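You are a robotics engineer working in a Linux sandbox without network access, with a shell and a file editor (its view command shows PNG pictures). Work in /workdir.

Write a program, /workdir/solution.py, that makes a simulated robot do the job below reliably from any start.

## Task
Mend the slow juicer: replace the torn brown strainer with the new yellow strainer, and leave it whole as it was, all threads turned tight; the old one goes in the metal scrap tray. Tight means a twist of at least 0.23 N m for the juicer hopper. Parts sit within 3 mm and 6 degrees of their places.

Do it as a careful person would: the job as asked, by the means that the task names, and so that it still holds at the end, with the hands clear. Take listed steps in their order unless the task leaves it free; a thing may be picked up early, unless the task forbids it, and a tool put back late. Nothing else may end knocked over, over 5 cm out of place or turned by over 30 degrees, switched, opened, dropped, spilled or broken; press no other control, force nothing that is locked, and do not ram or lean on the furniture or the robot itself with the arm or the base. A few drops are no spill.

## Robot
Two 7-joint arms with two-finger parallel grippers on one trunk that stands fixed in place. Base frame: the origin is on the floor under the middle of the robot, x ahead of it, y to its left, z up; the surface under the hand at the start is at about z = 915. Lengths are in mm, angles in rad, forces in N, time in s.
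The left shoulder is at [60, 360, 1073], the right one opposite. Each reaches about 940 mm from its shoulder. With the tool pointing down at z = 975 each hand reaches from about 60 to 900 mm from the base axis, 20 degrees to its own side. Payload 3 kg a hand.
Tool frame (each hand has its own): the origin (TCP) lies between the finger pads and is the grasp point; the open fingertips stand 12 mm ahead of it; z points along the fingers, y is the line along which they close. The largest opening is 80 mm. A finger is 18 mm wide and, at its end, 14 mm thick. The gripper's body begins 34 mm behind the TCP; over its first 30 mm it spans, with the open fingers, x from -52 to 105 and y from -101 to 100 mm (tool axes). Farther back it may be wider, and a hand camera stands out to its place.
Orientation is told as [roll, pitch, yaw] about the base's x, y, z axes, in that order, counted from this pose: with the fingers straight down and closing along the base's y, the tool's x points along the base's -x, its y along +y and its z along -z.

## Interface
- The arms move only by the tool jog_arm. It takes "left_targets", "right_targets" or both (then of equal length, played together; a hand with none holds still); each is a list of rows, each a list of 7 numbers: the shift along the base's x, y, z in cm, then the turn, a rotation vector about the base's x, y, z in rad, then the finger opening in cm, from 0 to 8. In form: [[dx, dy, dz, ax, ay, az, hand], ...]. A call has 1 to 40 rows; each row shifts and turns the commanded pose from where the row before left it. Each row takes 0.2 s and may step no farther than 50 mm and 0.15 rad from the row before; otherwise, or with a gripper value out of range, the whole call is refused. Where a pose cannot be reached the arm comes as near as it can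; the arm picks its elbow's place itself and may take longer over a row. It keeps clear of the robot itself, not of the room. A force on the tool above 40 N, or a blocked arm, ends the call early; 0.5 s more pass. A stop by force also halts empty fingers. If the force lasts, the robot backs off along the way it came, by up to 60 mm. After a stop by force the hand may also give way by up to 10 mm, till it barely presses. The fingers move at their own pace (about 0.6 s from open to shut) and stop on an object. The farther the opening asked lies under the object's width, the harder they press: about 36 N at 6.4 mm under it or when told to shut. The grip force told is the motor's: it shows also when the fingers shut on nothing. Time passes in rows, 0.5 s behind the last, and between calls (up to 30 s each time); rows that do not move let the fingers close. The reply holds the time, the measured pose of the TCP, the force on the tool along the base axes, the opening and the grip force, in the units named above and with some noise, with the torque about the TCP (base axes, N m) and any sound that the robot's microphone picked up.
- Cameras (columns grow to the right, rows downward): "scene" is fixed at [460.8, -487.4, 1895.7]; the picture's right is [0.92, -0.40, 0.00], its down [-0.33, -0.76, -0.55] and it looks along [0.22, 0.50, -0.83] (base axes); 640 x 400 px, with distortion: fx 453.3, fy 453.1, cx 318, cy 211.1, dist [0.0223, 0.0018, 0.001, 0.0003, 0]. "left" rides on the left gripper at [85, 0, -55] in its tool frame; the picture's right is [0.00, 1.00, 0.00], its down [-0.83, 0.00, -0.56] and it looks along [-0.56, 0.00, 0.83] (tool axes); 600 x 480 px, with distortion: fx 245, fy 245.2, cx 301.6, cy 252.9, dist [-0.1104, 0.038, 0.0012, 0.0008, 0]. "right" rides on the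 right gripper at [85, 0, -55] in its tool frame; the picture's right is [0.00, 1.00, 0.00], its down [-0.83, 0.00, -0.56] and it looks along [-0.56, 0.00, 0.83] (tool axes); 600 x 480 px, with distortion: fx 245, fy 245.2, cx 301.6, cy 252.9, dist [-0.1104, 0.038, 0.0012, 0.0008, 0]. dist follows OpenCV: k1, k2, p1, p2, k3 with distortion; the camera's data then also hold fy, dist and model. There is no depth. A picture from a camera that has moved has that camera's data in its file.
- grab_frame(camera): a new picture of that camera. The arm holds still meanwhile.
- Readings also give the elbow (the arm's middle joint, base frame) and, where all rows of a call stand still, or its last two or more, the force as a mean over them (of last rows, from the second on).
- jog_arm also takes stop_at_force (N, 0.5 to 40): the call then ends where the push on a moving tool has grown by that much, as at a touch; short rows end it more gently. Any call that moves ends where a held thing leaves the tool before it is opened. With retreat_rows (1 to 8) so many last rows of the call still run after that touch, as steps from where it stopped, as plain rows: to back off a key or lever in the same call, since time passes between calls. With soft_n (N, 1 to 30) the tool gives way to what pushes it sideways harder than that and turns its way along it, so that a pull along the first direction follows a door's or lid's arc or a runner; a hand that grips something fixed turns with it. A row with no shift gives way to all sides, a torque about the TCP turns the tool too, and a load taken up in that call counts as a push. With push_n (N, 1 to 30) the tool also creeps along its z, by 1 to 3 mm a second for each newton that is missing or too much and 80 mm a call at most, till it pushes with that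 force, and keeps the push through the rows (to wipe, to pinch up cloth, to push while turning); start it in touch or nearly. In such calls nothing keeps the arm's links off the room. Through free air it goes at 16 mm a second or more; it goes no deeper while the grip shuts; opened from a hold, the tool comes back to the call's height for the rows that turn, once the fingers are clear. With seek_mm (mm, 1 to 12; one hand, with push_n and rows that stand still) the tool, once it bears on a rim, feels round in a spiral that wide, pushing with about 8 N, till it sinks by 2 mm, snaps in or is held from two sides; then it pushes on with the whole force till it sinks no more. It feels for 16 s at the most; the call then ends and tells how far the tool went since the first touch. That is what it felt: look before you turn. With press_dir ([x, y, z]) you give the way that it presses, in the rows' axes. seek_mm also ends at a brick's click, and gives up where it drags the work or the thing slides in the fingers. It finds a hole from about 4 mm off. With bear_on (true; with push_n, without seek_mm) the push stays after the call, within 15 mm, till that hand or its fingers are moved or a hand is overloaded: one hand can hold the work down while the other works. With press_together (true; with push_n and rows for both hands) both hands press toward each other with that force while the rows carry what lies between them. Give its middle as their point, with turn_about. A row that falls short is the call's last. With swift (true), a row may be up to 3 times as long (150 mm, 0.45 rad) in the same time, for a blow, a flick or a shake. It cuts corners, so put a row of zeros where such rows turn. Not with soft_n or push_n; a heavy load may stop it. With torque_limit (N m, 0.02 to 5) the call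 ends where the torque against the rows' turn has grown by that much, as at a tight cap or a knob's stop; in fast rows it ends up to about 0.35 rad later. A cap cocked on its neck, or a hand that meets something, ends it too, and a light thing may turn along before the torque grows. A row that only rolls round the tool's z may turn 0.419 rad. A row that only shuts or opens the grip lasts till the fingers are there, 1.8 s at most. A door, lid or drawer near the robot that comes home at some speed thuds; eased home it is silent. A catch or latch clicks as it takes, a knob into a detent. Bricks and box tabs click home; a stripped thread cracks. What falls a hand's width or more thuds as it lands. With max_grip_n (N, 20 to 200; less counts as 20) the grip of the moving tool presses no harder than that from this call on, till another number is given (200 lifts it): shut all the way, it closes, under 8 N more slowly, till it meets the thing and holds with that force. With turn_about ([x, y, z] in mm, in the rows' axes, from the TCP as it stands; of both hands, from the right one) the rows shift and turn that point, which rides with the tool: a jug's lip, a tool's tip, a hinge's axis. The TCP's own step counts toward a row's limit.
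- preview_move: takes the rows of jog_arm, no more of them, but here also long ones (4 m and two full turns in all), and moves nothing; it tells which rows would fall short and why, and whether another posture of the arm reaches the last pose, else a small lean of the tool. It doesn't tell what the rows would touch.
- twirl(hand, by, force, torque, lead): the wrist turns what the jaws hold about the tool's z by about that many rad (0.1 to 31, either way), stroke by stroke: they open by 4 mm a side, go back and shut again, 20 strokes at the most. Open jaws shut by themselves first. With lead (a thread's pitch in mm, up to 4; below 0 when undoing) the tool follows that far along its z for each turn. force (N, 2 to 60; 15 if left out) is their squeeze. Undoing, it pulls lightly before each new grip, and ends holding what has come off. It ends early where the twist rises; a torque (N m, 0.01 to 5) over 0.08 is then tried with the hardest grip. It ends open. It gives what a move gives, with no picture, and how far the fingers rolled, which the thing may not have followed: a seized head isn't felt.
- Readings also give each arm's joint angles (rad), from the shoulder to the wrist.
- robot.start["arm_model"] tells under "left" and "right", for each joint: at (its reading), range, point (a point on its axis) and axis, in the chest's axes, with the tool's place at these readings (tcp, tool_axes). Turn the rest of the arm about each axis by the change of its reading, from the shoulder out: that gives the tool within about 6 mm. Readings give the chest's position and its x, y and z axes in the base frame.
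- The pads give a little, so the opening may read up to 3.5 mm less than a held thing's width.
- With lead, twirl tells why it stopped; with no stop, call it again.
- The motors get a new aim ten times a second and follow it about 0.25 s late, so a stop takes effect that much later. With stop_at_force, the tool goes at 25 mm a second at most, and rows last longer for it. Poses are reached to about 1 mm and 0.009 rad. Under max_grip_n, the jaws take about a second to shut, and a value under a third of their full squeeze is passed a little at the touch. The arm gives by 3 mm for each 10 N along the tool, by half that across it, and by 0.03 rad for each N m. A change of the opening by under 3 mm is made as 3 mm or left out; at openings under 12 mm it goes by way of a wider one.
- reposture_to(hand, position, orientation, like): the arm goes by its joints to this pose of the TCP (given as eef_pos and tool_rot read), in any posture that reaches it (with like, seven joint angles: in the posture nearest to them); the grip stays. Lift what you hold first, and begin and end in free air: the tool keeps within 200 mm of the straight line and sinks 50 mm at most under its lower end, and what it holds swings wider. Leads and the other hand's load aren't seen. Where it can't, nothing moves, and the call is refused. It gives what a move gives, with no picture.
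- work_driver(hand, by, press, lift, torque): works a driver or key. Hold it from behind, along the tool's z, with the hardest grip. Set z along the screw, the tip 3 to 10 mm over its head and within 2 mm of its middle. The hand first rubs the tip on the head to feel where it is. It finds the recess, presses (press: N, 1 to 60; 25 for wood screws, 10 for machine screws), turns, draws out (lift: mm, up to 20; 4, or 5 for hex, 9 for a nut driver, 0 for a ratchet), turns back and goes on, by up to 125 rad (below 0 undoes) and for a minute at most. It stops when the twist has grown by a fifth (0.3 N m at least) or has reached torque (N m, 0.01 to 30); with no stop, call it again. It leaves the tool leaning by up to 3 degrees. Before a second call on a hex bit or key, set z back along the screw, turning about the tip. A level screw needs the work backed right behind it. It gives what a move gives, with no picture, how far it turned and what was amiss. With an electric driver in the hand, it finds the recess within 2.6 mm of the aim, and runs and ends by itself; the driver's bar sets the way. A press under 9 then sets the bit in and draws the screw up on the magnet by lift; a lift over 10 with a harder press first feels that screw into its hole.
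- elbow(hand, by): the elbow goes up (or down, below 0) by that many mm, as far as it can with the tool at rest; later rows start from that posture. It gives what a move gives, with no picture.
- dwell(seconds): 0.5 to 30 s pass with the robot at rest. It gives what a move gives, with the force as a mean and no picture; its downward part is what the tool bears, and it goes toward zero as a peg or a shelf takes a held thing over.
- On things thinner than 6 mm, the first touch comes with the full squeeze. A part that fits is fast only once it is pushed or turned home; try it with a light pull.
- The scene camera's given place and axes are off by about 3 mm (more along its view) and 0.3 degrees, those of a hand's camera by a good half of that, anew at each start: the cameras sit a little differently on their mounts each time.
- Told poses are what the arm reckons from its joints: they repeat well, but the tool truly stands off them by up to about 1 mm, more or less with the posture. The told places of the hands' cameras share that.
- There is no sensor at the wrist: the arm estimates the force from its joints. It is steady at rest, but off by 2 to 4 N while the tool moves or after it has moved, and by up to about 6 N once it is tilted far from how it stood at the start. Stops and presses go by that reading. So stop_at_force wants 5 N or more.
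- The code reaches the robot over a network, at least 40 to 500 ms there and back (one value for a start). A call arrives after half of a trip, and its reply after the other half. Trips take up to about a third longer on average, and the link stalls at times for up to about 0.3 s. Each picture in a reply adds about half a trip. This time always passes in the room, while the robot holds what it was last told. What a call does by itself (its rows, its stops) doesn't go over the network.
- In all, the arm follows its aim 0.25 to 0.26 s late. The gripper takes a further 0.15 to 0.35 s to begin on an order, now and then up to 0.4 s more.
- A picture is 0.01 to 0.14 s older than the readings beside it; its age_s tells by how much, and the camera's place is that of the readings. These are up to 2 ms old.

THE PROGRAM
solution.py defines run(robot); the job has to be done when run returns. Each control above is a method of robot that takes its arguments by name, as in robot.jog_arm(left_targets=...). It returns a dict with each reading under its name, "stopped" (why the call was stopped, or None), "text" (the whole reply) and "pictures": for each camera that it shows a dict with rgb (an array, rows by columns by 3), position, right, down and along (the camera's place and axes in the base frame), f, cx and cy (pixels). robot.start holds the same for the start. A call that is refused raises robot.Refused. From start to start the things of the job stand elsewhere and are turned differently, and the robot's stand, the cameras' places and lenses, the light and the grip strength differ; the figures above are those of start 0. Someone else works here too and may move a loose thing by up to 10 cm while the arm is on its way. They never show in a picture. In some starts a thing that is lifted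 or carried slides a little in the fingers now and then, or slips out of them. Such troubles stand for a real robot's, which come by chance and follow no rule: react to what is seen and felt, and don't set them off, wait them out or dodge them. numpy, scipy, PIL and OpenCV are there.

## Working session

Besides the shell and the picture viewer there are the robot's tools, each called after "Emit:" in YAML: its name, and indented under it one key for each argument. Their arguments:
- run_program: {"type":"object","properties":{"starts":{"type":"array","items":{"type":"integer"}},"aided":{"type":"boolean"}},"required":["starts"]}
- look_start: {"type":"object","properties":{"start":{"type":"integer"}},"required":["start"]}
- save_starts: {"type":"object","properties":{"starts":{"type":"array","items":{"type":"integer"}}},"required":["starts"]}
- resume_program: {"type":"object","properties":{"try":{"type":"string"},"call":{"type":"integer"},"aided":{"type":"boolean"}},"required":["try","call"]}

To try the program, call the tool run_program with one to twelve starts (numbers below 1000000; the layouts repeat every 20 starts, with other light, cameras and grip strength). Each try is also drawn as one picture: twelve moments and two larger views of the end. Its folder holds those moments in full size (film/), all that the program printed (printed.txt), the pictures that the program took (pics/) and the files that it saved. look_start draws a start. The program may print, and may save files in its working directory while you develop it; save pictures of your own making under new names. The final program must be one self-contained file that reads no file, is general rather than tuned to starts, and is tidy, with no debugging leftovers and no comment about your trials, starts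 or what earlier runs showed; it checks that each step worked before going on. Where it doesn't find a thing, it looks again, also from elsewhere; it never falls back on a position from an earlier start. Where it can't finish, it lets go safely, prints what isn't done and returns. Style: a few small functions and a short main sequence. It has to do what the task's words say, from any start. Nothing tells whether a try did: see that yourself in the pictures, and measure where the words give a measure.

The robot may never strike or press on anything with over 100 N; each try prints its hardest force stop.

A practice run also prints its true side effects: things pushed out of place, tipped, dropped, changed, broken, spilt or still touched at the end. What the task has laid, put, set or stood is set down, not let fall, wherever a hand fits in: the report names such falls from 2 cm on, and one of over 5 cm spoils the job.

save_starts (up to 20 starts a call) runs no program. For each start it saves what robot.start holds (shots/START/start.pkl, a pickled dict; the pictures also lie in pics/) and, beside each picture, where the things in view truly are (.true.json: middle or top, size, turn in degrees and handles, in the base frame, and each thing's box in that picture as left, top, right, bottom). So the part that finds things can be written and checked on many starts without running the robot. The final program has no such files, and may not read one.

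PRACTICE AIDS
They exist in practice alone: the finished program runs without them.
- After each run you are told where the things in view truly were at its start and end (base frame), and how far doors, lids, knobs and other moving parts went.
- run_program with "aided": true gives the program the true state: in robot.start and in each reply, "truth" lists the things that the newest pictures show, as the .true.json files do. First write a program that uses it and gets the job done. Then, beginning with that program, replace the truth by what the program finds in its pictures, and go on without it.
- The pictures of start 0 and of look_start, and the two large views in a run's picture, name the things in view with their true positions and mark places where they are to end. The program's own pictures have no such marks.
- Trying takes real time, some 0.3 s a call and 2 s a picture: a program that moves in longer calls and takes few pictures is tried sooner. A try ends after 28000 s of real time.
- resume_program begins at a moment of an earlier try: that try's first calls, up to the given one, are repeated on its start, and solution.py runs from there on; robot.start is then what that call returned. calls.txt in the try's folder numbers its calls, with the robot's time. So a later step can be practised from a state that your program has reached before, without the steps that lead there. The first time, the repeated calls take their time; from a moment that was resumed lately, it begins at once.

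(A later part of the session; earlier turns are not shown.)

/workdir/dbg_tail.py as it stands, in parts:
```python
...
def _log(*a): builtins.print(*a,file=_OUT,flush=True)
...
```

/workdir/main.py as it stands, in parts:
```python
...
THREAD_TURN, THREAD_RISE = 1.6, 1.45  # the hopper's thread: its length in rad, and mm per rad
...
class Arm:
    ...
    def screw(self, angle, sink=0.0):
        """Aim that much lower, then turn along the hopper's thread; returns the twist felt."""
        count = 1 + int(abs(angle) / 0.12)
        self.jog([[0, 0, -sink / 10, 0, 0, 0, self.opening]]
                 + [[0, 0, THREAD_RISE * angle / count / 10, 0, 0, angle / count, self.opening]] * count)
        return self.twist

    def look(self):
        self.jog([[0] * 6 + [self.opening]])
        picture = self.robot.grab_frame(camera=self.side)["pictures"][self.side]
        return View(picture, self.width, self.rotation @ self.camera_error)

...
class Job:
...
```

Emit:
run_program:
  starts: [120,121,122,123,124,125,126,127,128,129]
  aided: false

```text
start 120: the program ran to its end; ended at 394 s after 230 calls; force stops 0; side effects: none; picture: runs/082_start120/film.png
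truly, at the start (base frame, mm): slow juicer middle [605.0, 88.0, 1017.0], turned -73.0 degrees; new yellow strainer middle [564.0, 348.0, 960.0], turned -91.0 degrees; juicer pusher middle [605.0, 89.0, 1180.0], turned -73.0 degrees; juicer hopper middle [605.0, 89.0, 1152.0], turned -73.0 degrees; torn brown strainer middle [605.0, 89.0, 1082.0], turned -73.0 degrees; scrap tray top [569.0, -218.0, 919.0], turned -122.0 degrees
truly, at the end (base frame, mm): slow juicer middle [605.0, 87.0, 1017.0], turned -76.0 degrees; new yellow strainer middle [604.0, 89.0, 1082.0], turned -120.0 degrees; juicer pusher middle [604.0, 88.0, 1180.0], turned -73.0 degrees; juicer hopper middle [605.0, 88.0, 1152.0], turned -74.0 degrees; torn brown strainer middle [567.0, -219.0, 955.0], turned -98.0 degrees; scrap tray top [569.0, -218.0, 919.0], turned -122.0 degrees; small white board middle [564.0, 348.0, 919.0], turned -91.0 degrees; metal scrap tray middle [569.0, -218.0, 929.0], turned -122.0 degrees
truly, parts that move: hand coffee mill crank turns from 0 (shut) to 360 (open) degrees: 0 at the start, 0 to 0 on the way, 0 at the end; hand coffee mill grounds drawer slides from 0 (shut) to 75 (open) mm: 0 at the start, 0 to 0 on the way, 0 at the end; salad spinner lid turns from 0 (shut) to 100 (open) degrees: -0 at the start, -0 to -0 on the way, -0 at the end; salad spinner basket turns from 0 (shut) to 90 (open) degrees: 0 at the start, 0 to 0 on the way, 0 at the end; salad spinner crank turns from 0 (shut) to 360 (open) degrees: -0 at the start, -0 to -0 on the way, -0 at the end

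start 121: the program ran to its end; ended at 409 s after 242 calls; force stops 0; side effects: none; picture: runs/082_start121/film.png
truly, at the start (base frame, mm): slow juicer middle [554.0, 112.0, 1017.0], turned -91.0 degrees; new yellow strainer middle [474.0, 363.0, 958.0], turned -16.0 degrees; juicer pusher middle [554.0, 113.0, 1180.0], turned -91.0 degrees; juicer hopper middle [554.0, 113.0, 1152.0], turned -91.0 degrees; torn brown strainer middle [554.0, 113.0, 1082.0], turned -91.0 degrees; scrap tray top [503.0, -164.0, 919.0], turned -97.0 degrees
truly, at the end (base frame, mm): slow juicer middle [555.0, 112.0, 1017.0], turned -96.0 degrees; new yellow strainer middle [556.0, 113.0, 1082.0], turned -48.0 degrees; juicer pusher middle [556.0, 113.0, 1180.0], turned -91.0 degrees; juicer hopper middle [555.0, 113.0, 1152.0], turned -95.0 degrees; torn brown strainer middle [500.0, -166.0, 955.0], turned -101.0 degrees; scrap tray top [503.0, -164.0, 919.0], turned -97.0 degrees; small white board middle [562.0, 383.0, 919.0], turned -94.0 degrees; metal scrap tray middle [503.0, -164.0, 929.0], turned -97.0 degrees
truly, parts that move: salad spinner lid turns from 0 (shut) to 100 (open) degrees: -0 at the start, -0 to -0 on the way, -0 at the end; salad spinner basket turns from 0 (shut) to 90 (open) degrees: 0 at the start, 0 to 0 on the way, 0 at the end; salad spinner crank turns from 0 (shut) to 360 (open) degrees: -0 at the start, -0 to -0 on the way, -0 at the end; hand coffee mill grounds drawer slides from 0 (shut) to 75 (open) mm: 0 at the start, 0 to 0 on the way, 0 at the end

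start 122: the program ran to its end; ended at 492 s after 255 calls; force stops 0; side effects: none; picture: runs/082_start122/film.png
truly, at the start (base frame, mm): slow juicer middle [523.0, 131.0, 1017.0], turned -95.0 degrees; new yellow strainer middle [553.0, 457.0, 958.0], turned -150.0 degrees; juicer pusher middle [523.0, 132.0, 1180.0], turned -95.0 degrees; juicer hopper middle [523.0, 132.0, 1152.0], turned -95.0 degrees; torn brown strainer middle [523.0, 132.0, 1082.0], turned -95.0 degrees; scrap tray top [516.0, -132.0, 919.0], turned -113.0 degrees; metal scrap tray middle [516.0, -132.0, 929.0], turned -113.0 degrees
truly, at the end (base frame, mm): slow juicer middle [524.0, 130.0, 1017.0], turned -98.0 degrees; new yellow strainer middle [523.0, 131.0, 1082.0], turned 170.0 degrees; juicer pusher middle [524.0, 132.0, 1180.0], turned -89.0 degrees; juicer hopper middle [524.0, 131.0, 1152.0], turned -97.0 degrees; torn brown strainer middle [514.0, -132.0, 955.0], turned -114.0 degrees; scrap tray top [516.0, -132.0, 919.0], turned -113.0 degrees; small white board middle [573.0, 361.0, 919.0], turned -106.0 degrees; metal scrap tray middle [516.0, -132.0, 929.0], turned -113.0 degrees
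truly, parts that move: hand coffee mill grounds drawer slides from 0 (shut) to 75 (open) mm: 0 at the start, 0 to 0 on the way, 0 at the end; salad spinner lid turns from 0 (shut) to 100 (open) degrees: -0 at the start, -0 to -0 on the way, -0 at the end; salad spinner basket turns from 0 (shut) to 90 (open) degrees: 0 at the start, 0 to 0 on the way, 0 at the end; salad spinner crank turns from 0 (shut) to 360 (open) degrees: -0 at the start, -0 to -0 on the way, -0 at the end; hand coffee mill crank turns from 0 (shut) to 360 (open) degrees: 0 at the start, 0 to 0 on the way, 0 at the end

start 123: the program ran to its end; ended at 445 s after 253 calls; force stops 0; side effects: none; picture: runs/082_start123/film.png
truly, at the start (base frame, mm): slow juicer middle [549.0, 122.0, 1017.0], turned -111.0 degrees; new yellow strainer middle [492.0, 417.0, 960.0], turned -142.0 degrees; juicer pusher middle [550.0, 124.0, 1180.0], turned -111.0 degrees; juicer hopper middle [550.0, 124.0, 1152.0], turned -111.0 degrees; torn brown strainer middle [550.0, 124.0, 1082.0], turned -111.0 degrees; scrap tray top [527.0, -194.0, 919.0], turned -122.0 degrees; orange t-shirt middle [523.0, 619.0, 947.0], its own corners (two of the hem, then the upper outer ends) [[444.0, 615.0, 916.0], [516.0, 623.0, 916.0], [572.0, 521.0, 916.0], [468.0, 696.0, 916.0]], the middle of its top edge [607.0, 596.0, 920.0], 20% lying open; small white board middle [555.0, 373.0, 919.0], turned -64.0 degrees
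truly, at the end (base frame, mm): slow juicer middle [550.0, 123.0, 1017.0], turned -112.0 degrees; new yellow strainer middle [551.0, 124.0, 1082.0], turned -177.0 degrees; juicer pusher middle [550.0, 125.0, 1180.0], turned -110.0 degrees; juicer hopper middle [551.0, 124.0, 1152.0], turned -110.0 degrees; torn brown strainer middle [528.0, -194.0, 955.0], turned -140.0 degrees; scrap tray top [527.0, -194.0, 919.0], turned -122.0 degrees; small white board middle [555.0, 373.0, 919.0], turned -64.0 degrees; metal scrap tray middle [527.0, -194.0, 929.0], turned -122.0 degrees
truly, parts that move: hand coffee mill crank turns from 0 (shut) to 360 (open) degrees: 0 at the start, 0 to 0 on the way, 0 at the end; salad spinner lid turns from 0 (shut) to 100 (open) degrees: -0 at the start, -0 to -0 on the way, -0 at the end; hand coffee mill grounds drawer slides from 0 (shut) to 75 (open) mm: 0 at the start, 0 to 0 on the way, 0 at the end; salad spinner basket turns from 0 (shut) to 90 (open) degrees: 0 at the start, 0 to 0 on the way, 0 at the end; salad spinner crank turns from 0 (shut) to 360 (open) degrees: -0 at the start, -0 to -0 on the way, -0 at the end

start 124: the program ran to its end; ended at 563 s after 309 calls; force stops 0; side effects: none; picture: runs/082_start124/film.png
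truly, at the start (base frame, mm): slow juicer middle [514.0, 123.0, 1017.0], turned -70.0 degrees; new yellow strainer middle [514.0, 419.0, 960.0], turned 93.0 degrees; juicer pusher middle [514.0, 125.0, 1180.0], turned -70.0 degrees; juicer hopper middle [514.0, 125.0, 1152.0], turned -70.0 degrees; torn brown strainer middle [514.0, 125.0, 1082.0], turned -70.0 degrees; scrap tray top [513.0, -166.0, 919.0], turned -100.0 degrees; metal scrap tray middle [513.0, -166.0, 929.0], turned -100.0 degrees
truly, at the end (base frame, mm): slow juicer middle [515.0, 123.0, 1017.0], turned -71.0 degrees; new yellow strainer middle [513.0, 124.0, 1082.0], turned 57.0 degrees; juicer pusher middle [513.0, 125.0, 1180.0], turned 16.0 degrees; juicer hopper middle [514.0, 124.0, 1152.0], turned -69.0 degrees; torn brown strainer middle [511.0, -167.0, 955.0], turned -93.0 degrees; scrap tray top [513.0, -166.0, 919.0], turned -100.0 degrees; small white board middle [542.0, 362.0, 919.0], turned -93.0 degrees; metal scrap tray middle [513.0, -166.0, 929.0], turned -100.0 degrees
truly, parts that move: salad spinner lid turns from 0 (shut) to 100 (open) degrees: -0 at the start, -0 to -0 on the way, -0 at the end; salad spinner crank turns from 0 (shut) to 360 (open) degrees: -0 at the start, -0 to -0 on the way, -0 at the end; salad spinner basket turns from 0 (shut) to 90 (open) degrees: 0 at the start, 0 to 0 on the way, 0 at the end; hand coffee mill crank turns from 0 (shut) to 360 (open) degrees: 0 at the start, 0 to 0 on the way, 0 at the end; hand coffee mill grounds drawer slides from 0 (shut) to 75 (open) mm: 0 at the start, 0 to 0 on the way, 0 at the end

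start 125: the program ran to its end; ended at 422 s after 241 calls; force stops 0; side effects: none; picture: runs/082_start125/film.png
truly, at the start (base frame, mm): slow juicer middle [585.0, 153.0, 1017.0], turned -83.0 degrees; new yellow strainer middle [576.0, 370.0, 960.0], turned 167.0 degrees; juicer pusher middle [585.0, 154.0, 1180.0], turned -83.0 degrees; juicer hopper middle [585.0, 154.0, 1152.0], turned -83.0 degrees; torn brown strainer middle [585.0, 154.0, 1082.0], turned -83.0 degrees; scrap tray top [553.0, -108.0, 919.0], turned -72.0 degrees
truly, at the end (base frame, mm): slow juicer middle [585.0, 153.0, 1017.0], turned -84.0 degrees; new yellow strainer middle [584.0, 155.0, 1082.0], turned 143.0 degrees; juicer pusher middle [584.0, 155.0, 1180.0], turned -83.0 degrees; juicer hopper middle [585.0, 154.0, 1152.0], turned -83.0 degrees; torn brown strainer middle [553.0, -108.0, 955.0], turned -99.0 degrees; scrap tray top [553.0, -108.0, 919.0], turned -72.0 degrees; small white board middle [589.0, 420.0, 919.0], turned -55.0 degrees
truly, parts that move: hand coffee mill crank turns from 0 (shut) to 360 (open) degrees: 0 at the start, 0 to 0 on the way, 0 at the end; salad spinner lid turns from 0 (shut) to 100 (open) degrees: -0 at the start, -0 to -0 on the way, -0 at the end; salad spinner basket turns from 0 (shut) to 90 (open) degrees: 0 at the start, 0 to 0 on the way, 0 at the end; hand coffee mill grounds drawer slides from 0 (shut) to 75 (open) mm: 0 at the start, 0 to 0 on the way, 0 at the end; salad spinner crank turns from 0 (shut) to 360 (open) degrees: -0 at the start, -0 to -0 on the way, -0 at the end

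start 126: the program ran to its end; ended at 395 s after 237 calls; force stops 0; side effects: none; picture: runs/082_start126/film.png
truly, at the start (base frame, mm): slow juicer middle [571.0, 69.0, 1017.0], turned -86.0 degrees; new yellow strainer middle [564.0, 298.0, 960.0], turned -22.0 degrees; juicer pusher middle [570.0, 70.0, 1180.0], turned -86.0 degrees; juicer hopper middle [570.0, 70.0, 1152.0], turned -86.0 degrees; scrap tray top [553.0, -182.0, 919.0], turned -113.0 degrees; small white board middle [566.0, 337.0, 919.0], turned -56.0 degrees
truly, at the end (base frame, mm): slow juicer middle [568.0, 69.0, 1017.0], turned -90.0 degrees; new yellow strainer middle [567.0, 70.0, 1082.0], turned -48.0 degrees; juicer pusher middle [567.0, 70.0, 1180.0], turned -87.0 degrees; juicer hopper middle [568.0, 70.0, 1152.0], turned -89.0 degrees; torn brown strainer middle [550.0, -183.0, 955.0], turned -106.0 degrees; scrap tray top [553.0, -182.0, 919.0], turned -113.0 degrees; small white board middle [566.0, 337.0, 919.0], turned -56.0 degrees; metal scrap tray middle [553.0, -182.0, 929.0], turned -113.0 degrees
truly, parts that move: salad spinner lid turns from 0 (shut) to 100 (open) degrees: -0 at the start, -0 to -0 on the way, -0 at the end; hand coffee mill grounds drawer slides from 0 (shut) to 75 (open) mm: 0 at the start, 0 to 0 on the way, 0 at the end; salad spinner basket turns from 0 (shut) to 90 (open) degrees: 0 at the start, 0 to 0 on the way, 0 at the end; salad spinner crank turns from 0 (shut) to 360 (open) degrees: -0 at the start, -0 to -0 on the way, -0 at the end

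start 127: the program ran to its end; ended at 410 s after 235 calls; force stops 0; side effects: none; picture: runs/082_start127/film.png
truly, at the start (base frame, mm): slow juicer middle [656.0, 34.0, 1017.0], turned -157.0 degrees; new yellow strainer middle [658.0, 331.0, 960.0], turned 12.0 degrees; juicer pusher middle [657.0, 34.0, 1180.0], turned -157.0 degrees; juicer hopper middle [657.0, 34.0, 1152.0], turned -157.0 degrees; torn brown strainer middle [657.0, 34.0, 1082.0], turned -157.0 degrees; scrap tray top [568.0, -210.0, 919.0], turned -65.0 degrees; small white board middle [621.0, 333.0, 919.0], turned -94.0 degrees
truly, at the end (base frame, mm): slow juicer middle [656.0, 34.0, 1017.0], turned -160.0 degrees; new yellow strainer middle [656.0, 35.0, 1082.0], turned -18.0 degrees; juicer pusher middle [656.0, 35.0, 1180.0], turned -157.0 degrees; juicer hopper middle [657.0, 34.0, 1152.0], turned -159.0 degrees; torn brown strainer middle [567.0, -212.0, 955.0], turned 180.0 degrees; scrap tray top [568.0, -210.0, 919.0], turned -65.0 degrees; metal scrap tray middle [568.0, -210.0, 929.0], turned -65.0 degrees; small white board middle [621.0, 333.0, 919.0], turned -94.0 degrees
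truly, parts that move: hand coffee mill crank turns from 0 (shut) to 360 (open) degrees: 0 at the start, 0 to 0 on the way, 0 at the end; salad spinner lid turns from 0 (shut) to 100 (open) degrees: -0 at the start, -0 to -0 on the way, -0 at the end; hand coffee mill grounds drawer slides from 0 (shut) to 75 (open) mm: 0 at the start, 0 to 0 on the way, 0 at the end; salad spinner basket turns from 0 (shut) to 90 (open) degrees: 0 at the start, 0 to 0 on the way, 0 at the end; salad spinner crank turns from 0 (shut) to 360 (open) degrees: -0 at the start, -0 to -0 on the way, -0 at the end

start 128: the program ran to its end; ended at 713 s after 333 calls; force stops 0; side effects: none; picture: runs/082_start128/film.png
truly, at the start (base frame, mm): slow juicer middle [575.0, 50.0, 1017.0], turned -74.0 degrees; new yellow strainer middle [570.0, 296.0, 960.0], turned 123.0 degrees; juicer pusher middle [574.0, 51.0, 1180.0], turned -74.0 degrees; juicer hopper middle [574.0, 51.0, 1152.0], turned -74.0 degrees; torn brown strainer middle [574.0, 51.0, 1082.0], turned -74.0 degrees; scrap tray top [552.0, -236.0, 919.0], turned -80.0 degrees; metal scrap tray middle [552.0, -236.0, 929.0], turned -80.0 degrees
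truly, at the end (base frame, mm): slow juicer middle [575.0, 50.0, 1017.0], turned -73.0 degrees; new yellow strainer middle [573.0, 52.0, 1082.0], turned 99.0 degrees; juicer auger middle [837.0, 60.0, 942.0], turned 5.0 degrees; juicer pusher middle [770.0, 494.0, 955.0], turned -32.0 degrees; juicer hopper middle [814.0, 357.0, 957.0], turned -43.0 degrees; torn brown strainer middle [550.0, -239.0, 955.0], turned -99.0 degrees; scrap tray top [552.0, -236.0, 919.0], turned -80.0 degrees; metal scrap tray middle [552.0, -236.0, 929.0], turned -80.0 degrees; small white board middle [634.0, 304.0, 919.0], turned -82.0 degrees
truly, parts that move: salad spinner lid turns from 0 (shut) to 100 (open) degrees: -0 at the start, -0 to -0 on the way, -0 at the end; salad spinner basket turns from 0 (shut) to 90 (open) degrees: 0 at the start, 0 to 0 on the way, 0 at the end; hand coffee mill grounds drawer slides from 0 (shut) to 75 (open) mm: 0 at the start, 0 to 0 on the way, 0 at the end; salad spinner crank turns from 0 (shut) to 360 (open) degrees: -0 at the start, -0 to -0 on the way, -0 at the end
Stopped because the hand has no room at the auger. Not done: fit the auger; fit the hopper; fit the pusher.

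start 129: the program ran to its end; ended at 488 s after 261 calls; force stops 0; side effects: none; picture: runs/082_start129/film.png
truly, at the start (base frame, mm): slow juicer middle [636.0, 50.0, 1017.0], turned -94.0 degrees; new yellow strainer middle [533.0, 268.0, 957.0], turned 161.0 degrees; juicer pusher middle [636.0, 51.0, 1180.0], turned -94.0 degrees; juicer hopper middle [636.0, 51.0, 1152.0], turned -94.0 degrees; torn brown strainer middle [636.0, 51.0, 1082.0], turned -94.0 degrees; scrap tray top [595.0, -249.0, 919.0], turned -98.0 degrees; small white board middle [613.0, 320.0, 919.0], turned -75.0 degrees
truly, at the end (base frame, mm): slow juicer middle [638.0, 51.0, 1017.0], turned -30.0 degrees; new yellow strainer middle [637.0, 52.0, 1082.0], turned 144.0 degrees; juicer pusher middle [637.0, 52.0, 1180.0], turned -93.0 degrees; juicer hopper middle [637.0, 51.0, 1152.0], turned -29.0 degrees; torn brown strainer middle [589.0, -253.0, 955.0], turned -68.0 degrees; scrap tray top [595.0, -249.0, 919.0], turned -98.0 degrees; metal scrap tray middle [595.0, -249.0, 929.0], turned -98.0 degrees; small white board middle [613.0, 320.0, 919.0], turned -75.0 degrees
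truly, parts that move: hand coffee mill crank turns from 0 (shut) to 360 (open) degrees: 0 at the start, 0 to 0 on the way, 0 at the end; salad spinner lid turns from 0 (shut) to 100 (open) degrees: -0 at the start, -0 to -0 on the way, -0 at the end; salad spinner basket turns from 0 (shut) to 90 (open) degrees: 0 at the start, 0 to 0 on the way, 0 at the end; hand coffee mill grounds drawer slides from 0 (shut) to 75 (open) mm: 0 at the start, 0 to 0 on the way, 0 at the end; salad spinner crank turns from 0 (shut) to 360 (open) degrees: -0 at the start, -0 to -0 on the way, -0 at the end
```

```bash
cd /workdir && ls runs/082_start129 runs/082_start129/pics | head -40; head -c 1500 runs/082_start129/calls.txt; cat runs/082_start129/printed.txt; cat t20.py t21.py res_tail.py
```

```text
runs/082_start129:
calls.txt
film
film.png
pics
printed.txt
solution.py

runs/082_start129/pics:
000_left.json
000_left.png
000_right.json
000_right.png
000_scene.json
000_scene.png
003_right.json
003_right.png
008_left.json
008_left.png
012_left.json
012_left.png
016_left.json
016_left.png
020_left.json
020_left.png
023_left.json
023_left.png
028_left.json
028_left.png
037_left.json
037_left.png
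053_left.json
053_left.png
064_left.json
064_left.png
072_left.json
072_left.png
075_left.json
075_left.png
080_left.json
1 3.6 s jog_arm
2 4.6 s jog_arm
3 4.8 s grab_frame
4 9.5 s jog_arm
5 11.2 s jog_arm
6 12.2 s jog_arm
7 12.4 s grab_frame
8 23.8 s jog_arm
9 24.8 s jog_arm
10 25.0 s grab_frame
11 30.9 s jog_arm
12 31.8 s jog_arm
13 32.0 s grab_frame
14 35.4 s jog_arm
15 36.3 s jog_arm
16 36.5 s grab_frame
17 39.9 s jog_arm
18 40.8 s jog_arm
19 41.0 s grab_frame
20 42.8 s jog_arm
21 46.0 s jog_arm
22 47.0 s jog_arm
23 47.2 s grab_frame
24 49.1 s jog_arm
25 50.0 s jog_arm
26 52.2 s jog_arm
27 54.2 s jog_arm
28 57.5 s jog_arm
29 58.5 s jog_arm
30 58.7 s grab_frame
31 60.0 s jog_arm
32 66.3 s jog_arm
33 70.9 s jog_arm
34 74.8 s jog_arm
35 76.3 s jog_arm
36 77.6 s jog_arm
37 79.1 s jog_arm
38 80.1 s jog_arm
39 86.0 s jog_arm
40 86.9 s jog_arm
41 87.2 s grab_frame
42 89.5 s jog_arm
43 90.4 s jog_arm
44 93.1 s jog_arm
45 95.1 s jog_arm
46 96.5 s jog_arm
47 100.2 s jog_arm
48 101.7 s jog_arm
49 102.6 s jog_arm
50 102.8 s grab_frame
51 104.7 s jog_arm
52 106.6 s jog_arm
53 107.5 s jog_arm
54 111.5 s jog_arm
55 112.5 s jog_arm
56 112.7 s grab_frame
57 114.8 s jog_arm
58 115.8 s jog_arm
59 116.0 s grab_frame
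60 118.5 s jog_arm
61 119.4 s jog_arm
62 120.3 s jog_arm
63 120.5 s grab_frame
64 124.2 s jog_arm
65 125.1 s jog_arm
66 126.0 s jog_arm
67 126.3 s grab_frame
68 138.7 s jog_arm
69 141.1 s jog_arm
70 142.0 s jog_arm
71 142.2 s grab_frame
72 144.5 s jog_arm
73 145.4 s jog_arm
74 148.2 s jog_arm
75 150.2 s jog_arm
76 151.5 s jog_arm
77 156.0 s jog_arm
78 158.2 s jog_arm
79 159.2 s jog_arm
80 159.4 s grimport sys,glob,json,re,numpy as np
run=sys.argv[1]; lo=int(sys.argv[2]); hi=int(sys.argv[3]) if len(sys.argv)>3 else 999
calls=[l.split() for l in open(run+'/calls.txt')]
g=[c for c in calls if c[3]=='grab_frame']
fs=sorted(f for f in glob.glob(run+'/pics/*.json') if '000_' not in f and 'true' not in f)
print(len(g),len(fs))
for c,f in zip(g,fs):
    j=json.load(open(f))
    if lo<=int(c[0])<=hi: print(c[0],c[1],f.split('/')[-1][:-5],np.round(j['position']),np.round(j['along'],2))
import sys,cv2,numpy as np
from vis import save
run=sys.argv[1]; ims=[]
for n in sys.argv[3:]:
    im=cv2.imread(f'{run}/pics/{n}_left.png')[...,::-1].copy()[:420]
    cv2.putText(im,n,(5,20),0,0.7,(255,255,0),2); ims.append(im)
save(ims,3,'pics/'+sys.argv[2]+'.png')


def _run(robot):
    C = pickle.load(open('/workdir/cases.pkl', 'rb'))
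    key = min(C, key=lambda k: abs(k[1] - robot.start['time'])); c = C[key]; _log(key)
    job = Job(robot); arm = job.left; arm.camera_error = c['err']; arm.opening = 0
    for a in (job.left, job.right):
        job.overviews[a] = Overview(View(c['views'][a.side], 80, np.zeros(3)), a.lookouts[0] + [120, 0, 0])
    part = dict(pusher=PUSHER, auger=AUGER, new=NEW)[c['part']]
    job.juicer = np.array(c['T']['slow juicer']) * LEVEL + [0, 1, 0]
    order = [NEW if c['back'] else OLD, AUGER, HOPPER, PUSHER]
    job.poses = {p: (job.seat(p), UP) for p in [BOWL] + order[:order.index(part)]}
    N = {PUSHER: 'juicer pusher', HOPPER: 'juicer hopper', AUGER: 'juicer auger', NEW: 'new yellow strainer'}
    for p in order[order.index(part) + 1:] + ([] if c['back'] else [NEW]):
        job.poses[p] = at_height(np.array(c['T'][N[p]], float), COUNTER + height(p) + 8 * (p is NEW)), UP
    try:
        job.recover(arm, part)
        job.transfer(arm, part, job.park)
        builtins.print('RECOVERED', key)
    except (Setback, DeadEnd) as e:
        builtins.print('FAILED', key, e)
    job.finish()
```

View /workdir/runs/082_start129/film.png

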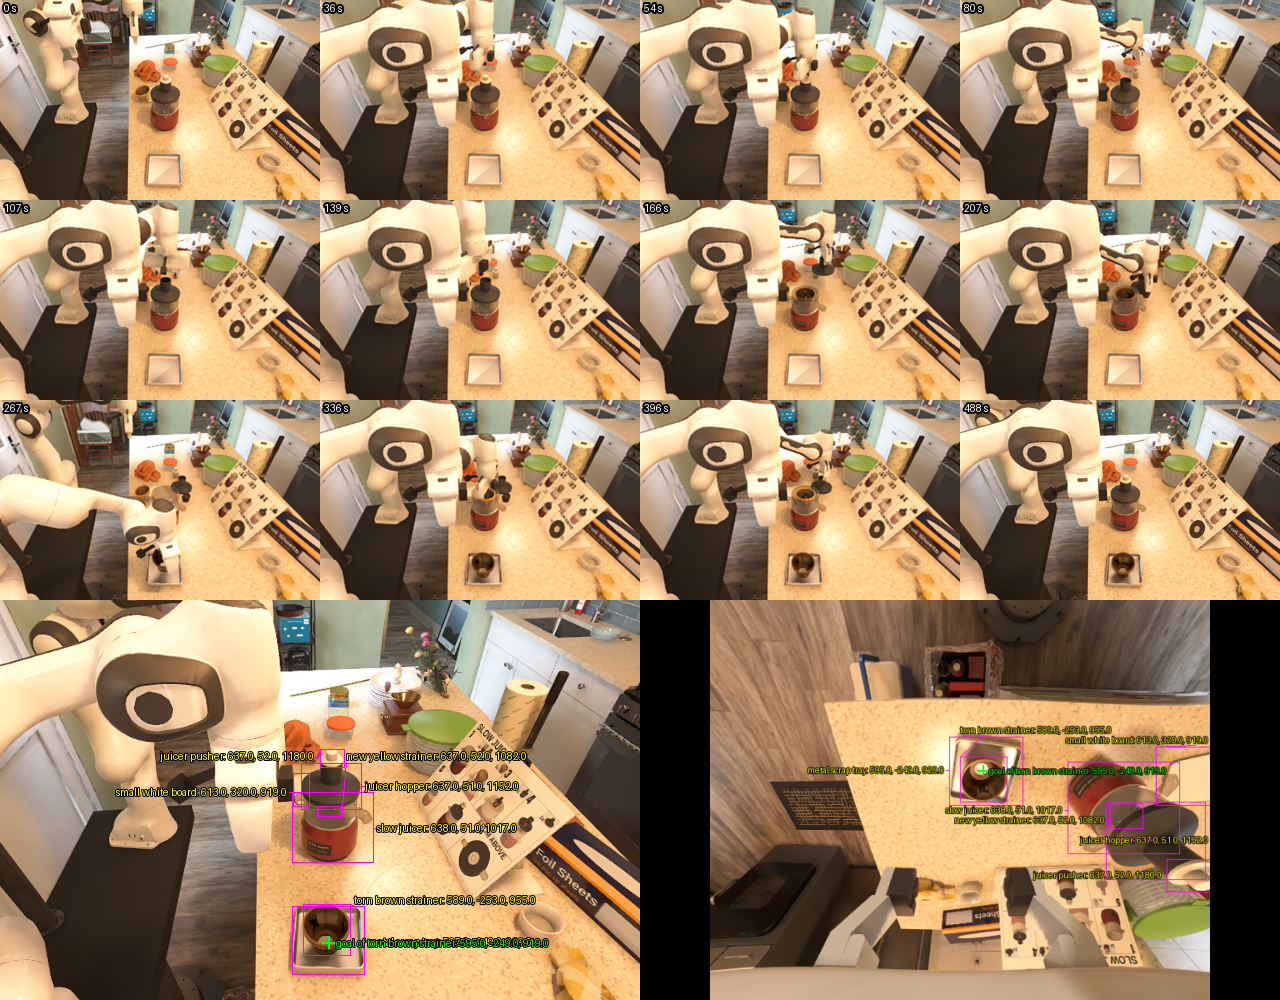

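```bash
cd /workdir && sed -n 64,90p runs/082_start129/calls.txt | tr '\n' ';'; echo; for d in runs/081_*; do echo $d; grep -B3 -A3 -m2 TWIST $d/out.txt | cut -c1-170; done | head -60
cat > un_tail.py <<'EOF'

def _run(robot):
    job = Job(robot); arm = job.left; arm.opening = 0
    _log(robot.start['text'][:700])
    def say(): 
        arm.look(); _log('TRUTH', {k:(v['centre'],v.get('yaw')) for k,v in _TR.items() if 'juicer' in k})
    say()
    arm.screw(0.2, sink=4); say()
    arm.screw(THREAD_TURN, sink=-4); say()
EOF
cat main.py dbg_tail.py un_tail.py > solution.py
```

```text
64 124.2 s jog_arm;65 125.1 s jog_arm;66 126.0 s jog_arm;67 126.3 s grab_frame;68 138.7 s jog_arm;69 141.1 s jog_arm;70 142.0 s jog_arm;71 142.2 s grab_frame;72 144.5 s jog_arm;73 145.4 s jog_arm;74 148.2 s jog_arm;75 150.2 s jog_arm;76 151.5 s jog_arm;77 156.0 s jog_arm;78 158.2 s jog_arm;79 159.2 s jog_arm;80 159.4 s grab_frame;81 161.0 s jog_arm;82 165.9 s jog_arm;83 170.9 s jog_arm;84 174.7 s jog_arm;85 176.2 s jog_arm;86 177.6 s jog_arm;87 179.1 s jog_arm;88 180.3 s jog_arm;89 184.8 s jog_arm;90 185.7 s jog_arm;
runs/081_start0
  114 l10 t=222.7 p=[603.9, 87.8, 1177.4] r=[0.005, 0.002, -0.466] F=[3.0, 0.8, 2.4] Tz=0.05 w=80.0 e=[ 192  334 1371]  
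  115 l2 t=224.6 p=[604.3, 88.7, 1177.4] r=[0.003, 0.002, -0.466] F=[3.2, 2.2, 1.6] Tz=-0.07 w=53.6 e=[ 192  335 1371]  
  116 l3 t=225.7 p=[604.3, 88.6, 1177.6] r=[0.003, 0.002, -0.274] F=[0.8, 1.6, 9.1] Tz=-0.18 w=53.6 e=[ 192  333 1371]  
  TWIST -0.18 -73.0
  117 l15 t=229.3 p=[604.2, 88.0, 1179.7] r=[0.003, 0.004, 1.335] F=[1.7, 1.2, 1.0] Tz=0.07 w=53.6 e=[ 186  325 1372]  
  TWIST 0.07 -73.0
  118 l4 t=230.7 p=[603.8, 87.4, 1195.5] r=[0.005, 0.007, 1.332] F=[1.6, -1.3, 1.0] Tz=-0.17 w=53.6 e=[ 187  324 1372]  
  119 l1 t=231.4 p=[603.7, 87.5, 1195.3] r=[0.005, 0.007, 1.334] F=[1.6, -1.3, 1.1] Tz=-0.18 w=53.6 e=[ 187  324 1372]  
  PIC 21
runs/081_start12
  45 l10 t=92.7 p=[576.9, 41.7, 1177.9] r=[-0.003, 0.0, -0.553] F=[0.5, 0.1, 1.1] Tz=0.05 w=79.9 e=[ 176  306 1374]  
  46 l2 t=94.9 p=[576.7, 41.5, 1177.9] r=[-0.003, 0.0, -0.553] F=[0.6, 0.1, 1.3] Tz=0.03 w=53.7 e=[ 175  306 1374]  
  47 l3 t=96.3 p=[576.8, 41.7, 1178.1] r=[-0.002, -0.002, -0.363] F=[-0.4, 0.6, 8.4] Tz=-0.17 w=53.7 e=[ 175  306 1374]  
  TWIST -0.17 -98.0
  48 l15 t=100.0 p=[576.8, 42.5, 1180.1] r=[0.004, -0.002, 1.25] F=[-0.8, 2.2, -1.3] Tz=0.04 w=53.7 e=[ 173  302 1374]  
  TWIST 0.04 -98.0
  49 l4 t=101.5 p=[577.0, 41.5, 1195.6] r=[-0.002, 0.002, 1.243] F=[0.3, 1.0, -2.8] Tz=-0.08 w=53.7 e=[ 173  302 1374]  
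  50 l1 t=102.5 p=[577.1, 41.7, 1196.0] r=[-0.004, 0.002, 1.245] F=[0.3, 0.8, -2.2] Tz=-0.04 w=53.7 e=[ 173  302 1374]  
  PIC 9
runs/081_start16
  48 l10 t=90.8 p=[592.9, 78.6, 1177.8] r=[-0.002, 0.006, -0.485] F=[0.6, -0.5, 0.5] Tz=-0.09 w=79.6 e=[ 175  314 1375]  
  49 l2 t=93.0 p=[592.7, 77.7, 1177.5] r=[-0.002, 0.005, -0.492] F=[-1.9, -2.2, -0.2] Tz=-0.04 w=53.5 e=[ 175  314 1375]  
  50 l3 t=94.2 p=[592.7, 77.9, 1177.7] r=[-0.002, 0.005, -0.302] F=[-1.1, -1.4, 6.5] Tz=-0.32 w=53.5 e=[ 175  313 1375]  
  TWIST -0.32 -107.0
  51 l15 t=97.9 p=[592.8, 78.6, 1179.8] r=[0.005, -0.004, 1.311] F=[-3.4, 0.5, -1.7] Tz=-0.18 w=53.5 e=[ 173  310 1375]  
  TWIST -0.18 -107.0
  52 l4 t=99.4 p=[593.3, 78.4, 1195.6] r=[-0.002, -0.001, 1.309] F=[0.9, -0.3, -2.4] Tz=-0.3 w=53.5 e=[ 173  310 1376]  
  53 l1 t=100.3 p=[593.3, 78.5, 1195.3] r=[-0.002, -0.001, 1.307] F=[0.8, -0.3, -2.3] Tz=-0.31 w=53.5 e=[ 173  310 1375]  
  PIC 9
runs/081_start3
  44 l10 t=87.5 p=[549.3, 123.2, 1178.6] r=[0.0, -0.003, -0.45] F=[0.6, -1.5, 0.5] Tz=0.05 w=79.9 e=[ 113  327 1394]  
  45 l2 t=89.7 p=[549.4, 123.4, 1178.9] r=[0.0, -0.003, -0.45] F=[0.5, -1.5, 0.7] Tz=0.04 w=53.6 e=[ 113  327 1394]  
  46 l3 t=91.0 p=[549.4, 123.4, 1179.1] r=[0.0, -0.005, -0.257] F=[-0.2, -0.7, 8.6] Tz=-0.07 w=53.6 e=[ 113  327 1394]  
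  TWIST -0.07 -111.0
  47 l15 t=94.6 p=[549.4, 123.9, 1181.1] r=[0.0, -0.004, 1.347] F=[0.8, -1.3, 0.3] Tz=0.15 w=53.6 e=[ 114  326 1393]  
  TWIST 0.15 -111.0
  48 l4 t=96.0 p=[549.1, 124.1, 1197.3] r=[-0.002, -0.003, 1.346] F=[0.7, -0.2, -0.5] Tz=-0.06 w=53.6 e=[ 113  326 1393]  
  49 l1 t=96.8 p=[549.2, 124.0, 1196.8] r=[-0.002, -0.003, 1.346] F=[0.0, 0.1, -1.0] Tz=-0.04 w=53.6 e=[ 113  326 1393]  
  PIC 9
runs/081_start7
  45 l10 t=90.5 p=[655.8, 34.3, 1177.5] r=[-0.007, 0.007, -0.497] F=[0.5, 0.1, 2.0] Tz=-0.03 w=80.0 e=[ 252  284 1326]  
  46 l2 t=92.7 p=[655.4, 34.2, 1177.8] r=[-0.005, -0.001, -0.498] F=[-0.6, 1.2, 1.2] Tz=-0.04 w=54.0 e=[ 250  285 1328]  
  47 l3 t=94.0 p=[655.4, 34.0, 1178.0] r=[-0.005, -0.002, -0.305] F=[1.8, -2.4, 7.6] Tz=-0.23 w=54.0 e=[ 249  284 1328]  
  TWIST -0.23 -157.0
  48 l15 t=97.7 p=[656.1, 33.2, 1180.5] r=[-0.007, 0.005, 1.302] F=[0.5, -4.6, 0.2] Tz=0.02 w=54.0 e=[ 241  272 1330]  
  TWIST 0.02 -157.0
  49 l4 t=99.2 p=[656.1, 34.9, 1196.1] r=[-0.004, -0.002, 1.3] F=[-0.4, -1.8, -2.2] Tz=-0.12 w=54.0 e=[ 244  269 1327]  
  50 l1 t=100.0 p=[656.1, 34.8, 1195.8] r=[-0.004, -0.002, 1.3] F=[-0.4, -1.7, -2.2] Tz=-0.14 w=54.0 e=[ 244  269 1327]  
  PIC 9
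```

Emit:
resume_program:
  try: "082_start129"
  call: 75
  aided: true

```text
start 129: the program ran to its end; ended at 159 s after 8 calls; force stops 0; side effects: juicer hopper is still touched; picture: runs/083_start129/film.png
truly, at the start (base frame, mm): slow juicer middle [636.0, 50.0, 1017.0], turned -94.0 degrees; new yellow strainer middle [533.0, 268.0, 957.0], turned 161.0 degrees; juicer pusher middle [636.0, 51.0, 1180.0], turned -94.0 degrees; juicer hopper middle [636.0, 51.0, 1152.0], turned -94.0 degrees; torn brown strainer middle [636.0, 51.0, 1082.0], turned -94.0 degrees; scrap tray top [595.0, -249.0, 919.0], turned -98.0 degrees; small white board middle [613.0, 320.0, 919.0], turned -75.0 degrees
truly, at the end (base frame, mm): slow juicer middle [639.0, 50.0, 1017.0], turned -28.0 degrees; new yellow strainer middle [533.0, 268.0, 957.0], turned 161.0 degrees; juicer pusher middle [781.0, 510.0, 955.0], turned -53.0 degrees; juicer hopper middle [637.0, 51.0, 1156.0], turned 78.0 degrees; torn brown strainer middle [637.0, 52.0, 1082.0], turned -29.0 degrees; scrap tray top [595.0, -249.0, 919.0], turned -98.0 degrees; small white board middle [613.0, 320.0, 919.0], turned -75.0 degrees; metal scrap tray middle [595.0, -249.0, 929.0], turned -98.0 degrees; leaflet middle [1044.0, 32.0, 1048.0], turned -89.0 degrees
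truly, parts that move: hand coffee mill crank turns from 0 (shut) to 360 (open) degrees: 0 at the start, 0 to 0 on the way, 0 at the end; salad spinner lid turns from 0 (shut) to 100 (open) degrees: -0 at the start, -0 to -0 on the way, -0 at the end; salad spinner basket turns from 0 (shut) to 90 (open) degrees: 0 at the start, 0 to 0 on the way, 0 at the end; hand coffee mill grounds drawer slides from 0 (shut) to 75 (open) mm: 0 at the start, 0 to 0 on the way, 0 at the end
```

```bash
cd /workdir && cp main.py solution.py; cut -c1-400 runs/083_start129/out.txt
```

```text
time: 150.2
left_eef_pos: [636.1, 50.8, 1180.1]
left_tool_rot: [-0.002, -0.001, -0.494]
left_wrist_force: [0.1, -3.8, 0.2]
left_mean force: [0.17, -3.0, 0.4]
left_ft_torque: [0.01, 0.03, 0.11]
left_width: 54.0
left_grasp_force: 22.3
left_joint angles: [0.274, 0.316, 0.269, 1.379, -0.08, 1.454, 0.045]
left_elbow: [221.0, 291.9, 1348.9]
right_eef_pos: [480.2, -300.2, 1330.1]
right_tool_rot: [0.0, -0.002, -0.002]
right_wrist_force: [-0.3, 0.9, 0.5]
right_mean force: [-0.34, 0.88, 0.49]
right_ft_torque: [-0.03, -0.12, -0.08]
right_width: 80.0
right_grasp_force: 0.0
right_joint angles: [0.438, -0.363, -0.222, 1.772, -0.079, 1.723, 0.22]
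right_elbow: [33.8, -392.0, 1396.8]
left joints allow a turn
  1 l1 t=151.1 p=[636.1, 50.8, 1180.1] r=[-0.002, -0.001, -0.494] F=[0.2, -3.7, 0.2] Tz=0.11 w=54.0 e=[ 221  292 1349]  
  PIC 0
TRUTH {'slow juicer': ([636.0, 50.0, 1017.0], -94.0), 'juicer pusher': ([781.0, 510.0, 955.0], -53.0), 'juicer hopper': ([636.0, 52.0, 1155.0], 10.0)}
  3 l3 t=152.9 p=[635.6, 50.5, 1179.9] r=[0.0, -0.005, -0.309] F=[-3.0, 0.6, 6.3] Tz=-0.3 w=53.8 e=[ 220  291 1349]  
  TWIST -0.30 -92.0
  4 l1 t=153.8 p=[635.6, 50.5, 1179.9] r=[0.0, -0.005, -0.309] F=[-3.4, 0.5, 6.3] Tz=-0.34 w=53.8 e=[ 220  291 1349]  
  PIC 1
TRUTH {'slow juicer': ([636.0, 50.0, 1017.0], -92.0), 'juicer pusher': ([781.0, 510.0, 955.0], -53.0), 'juicer hopper': ([636.0, 51.0, 1155.0], 14.0)}
  6 l15 t=157.9 p=[636.8, 50.9, 1181.2] r=[0.002, -0.003, 1.302] F=[0.7, -1.9, -0.1] Tz=-0.2 w=53.9 e=[ 217  281 1348]  
  TWIST -0.20 -28.0
  7 l1 t=158.8 p=[636.8, 51.6, 1182.9] r=[0.002, 0.0, 1.309] F=[0.0, -0.2, 0.2] Tz=0.08 w=53.9 e=[ 217  281 1348]  
  PIC 2
TRUTH {'slow juicer': ([639.0, 50.0, 1017.0], -28.0), 'juicer pusher': ([781.0, 510.0, 955.0], -53.0), 'juicer hopper': ([637.0, 51.0, 1156.0], 78.0)}
END
```

```bash
cd /workdir && python3 t20.py runs/082_start128 135 400 | cut -c1-90
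```

```text
67 67
139 293.0 169_right [ 467. -261. 1195.] [ 0.55  0.13 -0.83]
141 294.9 171_right [ 467. -261. 1195.] [ 0.55  0.13 -0.83]
145 304.1 175_left [ 501.   92. 1264.] [ 0.48 -0.29 -0.83]
150 313.5 181_left [ 467.  308. 1092.] [ 0.56 -0.07 -0.83]
159 330.8 191_left [ 483.  308. 1072.] [ 0.56 -0.08 -0.83]
164 339.3 196_left [ 499.   96. 1267.] [ 0.48 -0.3  -0.82]
174 357.1 207_left [ 487.  102. 1216.] [ 0.48 -0.29 -0.83]
179 366.2 213_left [ 687.  237. 1085.] [ 0.56 -0.11 -0.82]
187 378.4 221_left [ 700.  235. 1056.] [ 0.55 -0.11 -0.83]
193 389.8 228_left [ 394.  301. 1385.] [ 0.57 -0.01 -0.82]
196 396.2 231_left [ 644.  140. 1230.] [ 0.53 -0.19 -0.83]
198 397.9 233_left [ 644.  140. 1230.] [ 0.53 -0.19 -0.83]
201 401.9 236_left [ 672.  235. 1150.] [ 0.55 -0.12 -0.83]
204 406.9 239_left [ 602.   51. 1228.] [ 0.49 -0.28 -0.82]
214 436.5 250_left [ 394.  300. 1384.] [ 0.57 -0.   -0.82]
217 442.8 254_left [ 645.  141. 1230.] [ 0.52 -0.19 -0.83]
219 444.5 256_left [ 646.  141. 1230.] [ 0.52 -0.19 -0.83]
222 448.4 259_left [ 672.  235. 1150.] [ 0.55 -0.11 -0.83]
225 453.4 262_left [ 603.   52. 1229.] [ 0.49 -0.28 -0.83]
236 485.9 274_left [ 394.  302. 1385.] [ 0.56 -0.   -0.83]
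239 492.1 278_left [ 644.  141. 1230.] [ 0.52 -0.2  -0.83]
241 493.8 280_left [ 644.  141. 1230.] [ 0.52 -0.2  -0.83]
244 497.8 283_left [ 671.  234. 1149.] [ 0.55 -0.11 -0.83]
247 502.9 286_left [ 602.   52. 1229.] [ 0.49 -0.28 -0.82]
258 537.3 298_left [ 395.  300. 1384.] [ 0.56 -0.   -0.83]
261 543.6 301_left [ 643.  139. 1230.] [ 0.53 -0.19 -0.83]
263 545.3 303_left [ 643.  139. 1230.] [ 0.53 -0.19 -0.83]
266 549.3 306_left [ 672.  234. 1150.] [ 0.55 -0.12 -0.83]
269 554.2 310_left [ 603.   52. 1229.] [ 0.49 -0.28 -0.83]
279 585.9 321_left [ 396.  302. 1384.] [ 0.56 -0.   -0.83]
282 592.1 324_left [ 644.  140. 1229.] [ 0.53 -0.19 -0.82]
284 593.8 326_left [ 644.  140. 1229.] [ 0.53 -0.19 -0.82]
287 597.7 329_left [ 673.  234. 1150.] [ 0.55 -0.11 -0.83]
290 602.7 332_left [ 601.   51. 1229.] [ 0.49 -0.28 -0.82]
300 631.6 343_left [ 396.  299. 1385.] [ 0.56 -0.   -0.83]
303 639.4 346_left [ 644.  140. 1230.] [ 0.52 -0.2  -0.83]
305 641.0 348_left [ 644.  140. 1230.] [ 0.52 -0.2  -0.83]
308 645.0 352_left [ 671.  235. 1150.] [ 0.55 -0.12 -0.82]
311 650.0 355_left [ 602.   52. 1228.] [ 0.49 -0.28 -0.83]
321 683.4 366_left [ 395.  299. 1385.] [ 0.57 -0.   -0.82]
324 689.7 369_left [ 644.  140. 1230.] [ 0.52 -0.2  -0.83]
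326 691.4 371_left [ 644.  140. 1230.] [ 0.52 -0.2  -0.83]
329 695.3 374_left [ 671.  234. 1150.] [ 0.55 -0.11 -0.83]
332 700.2 377_left [ 603.   52. 1229.] [ 0.49 -0.28 -0.83]
```

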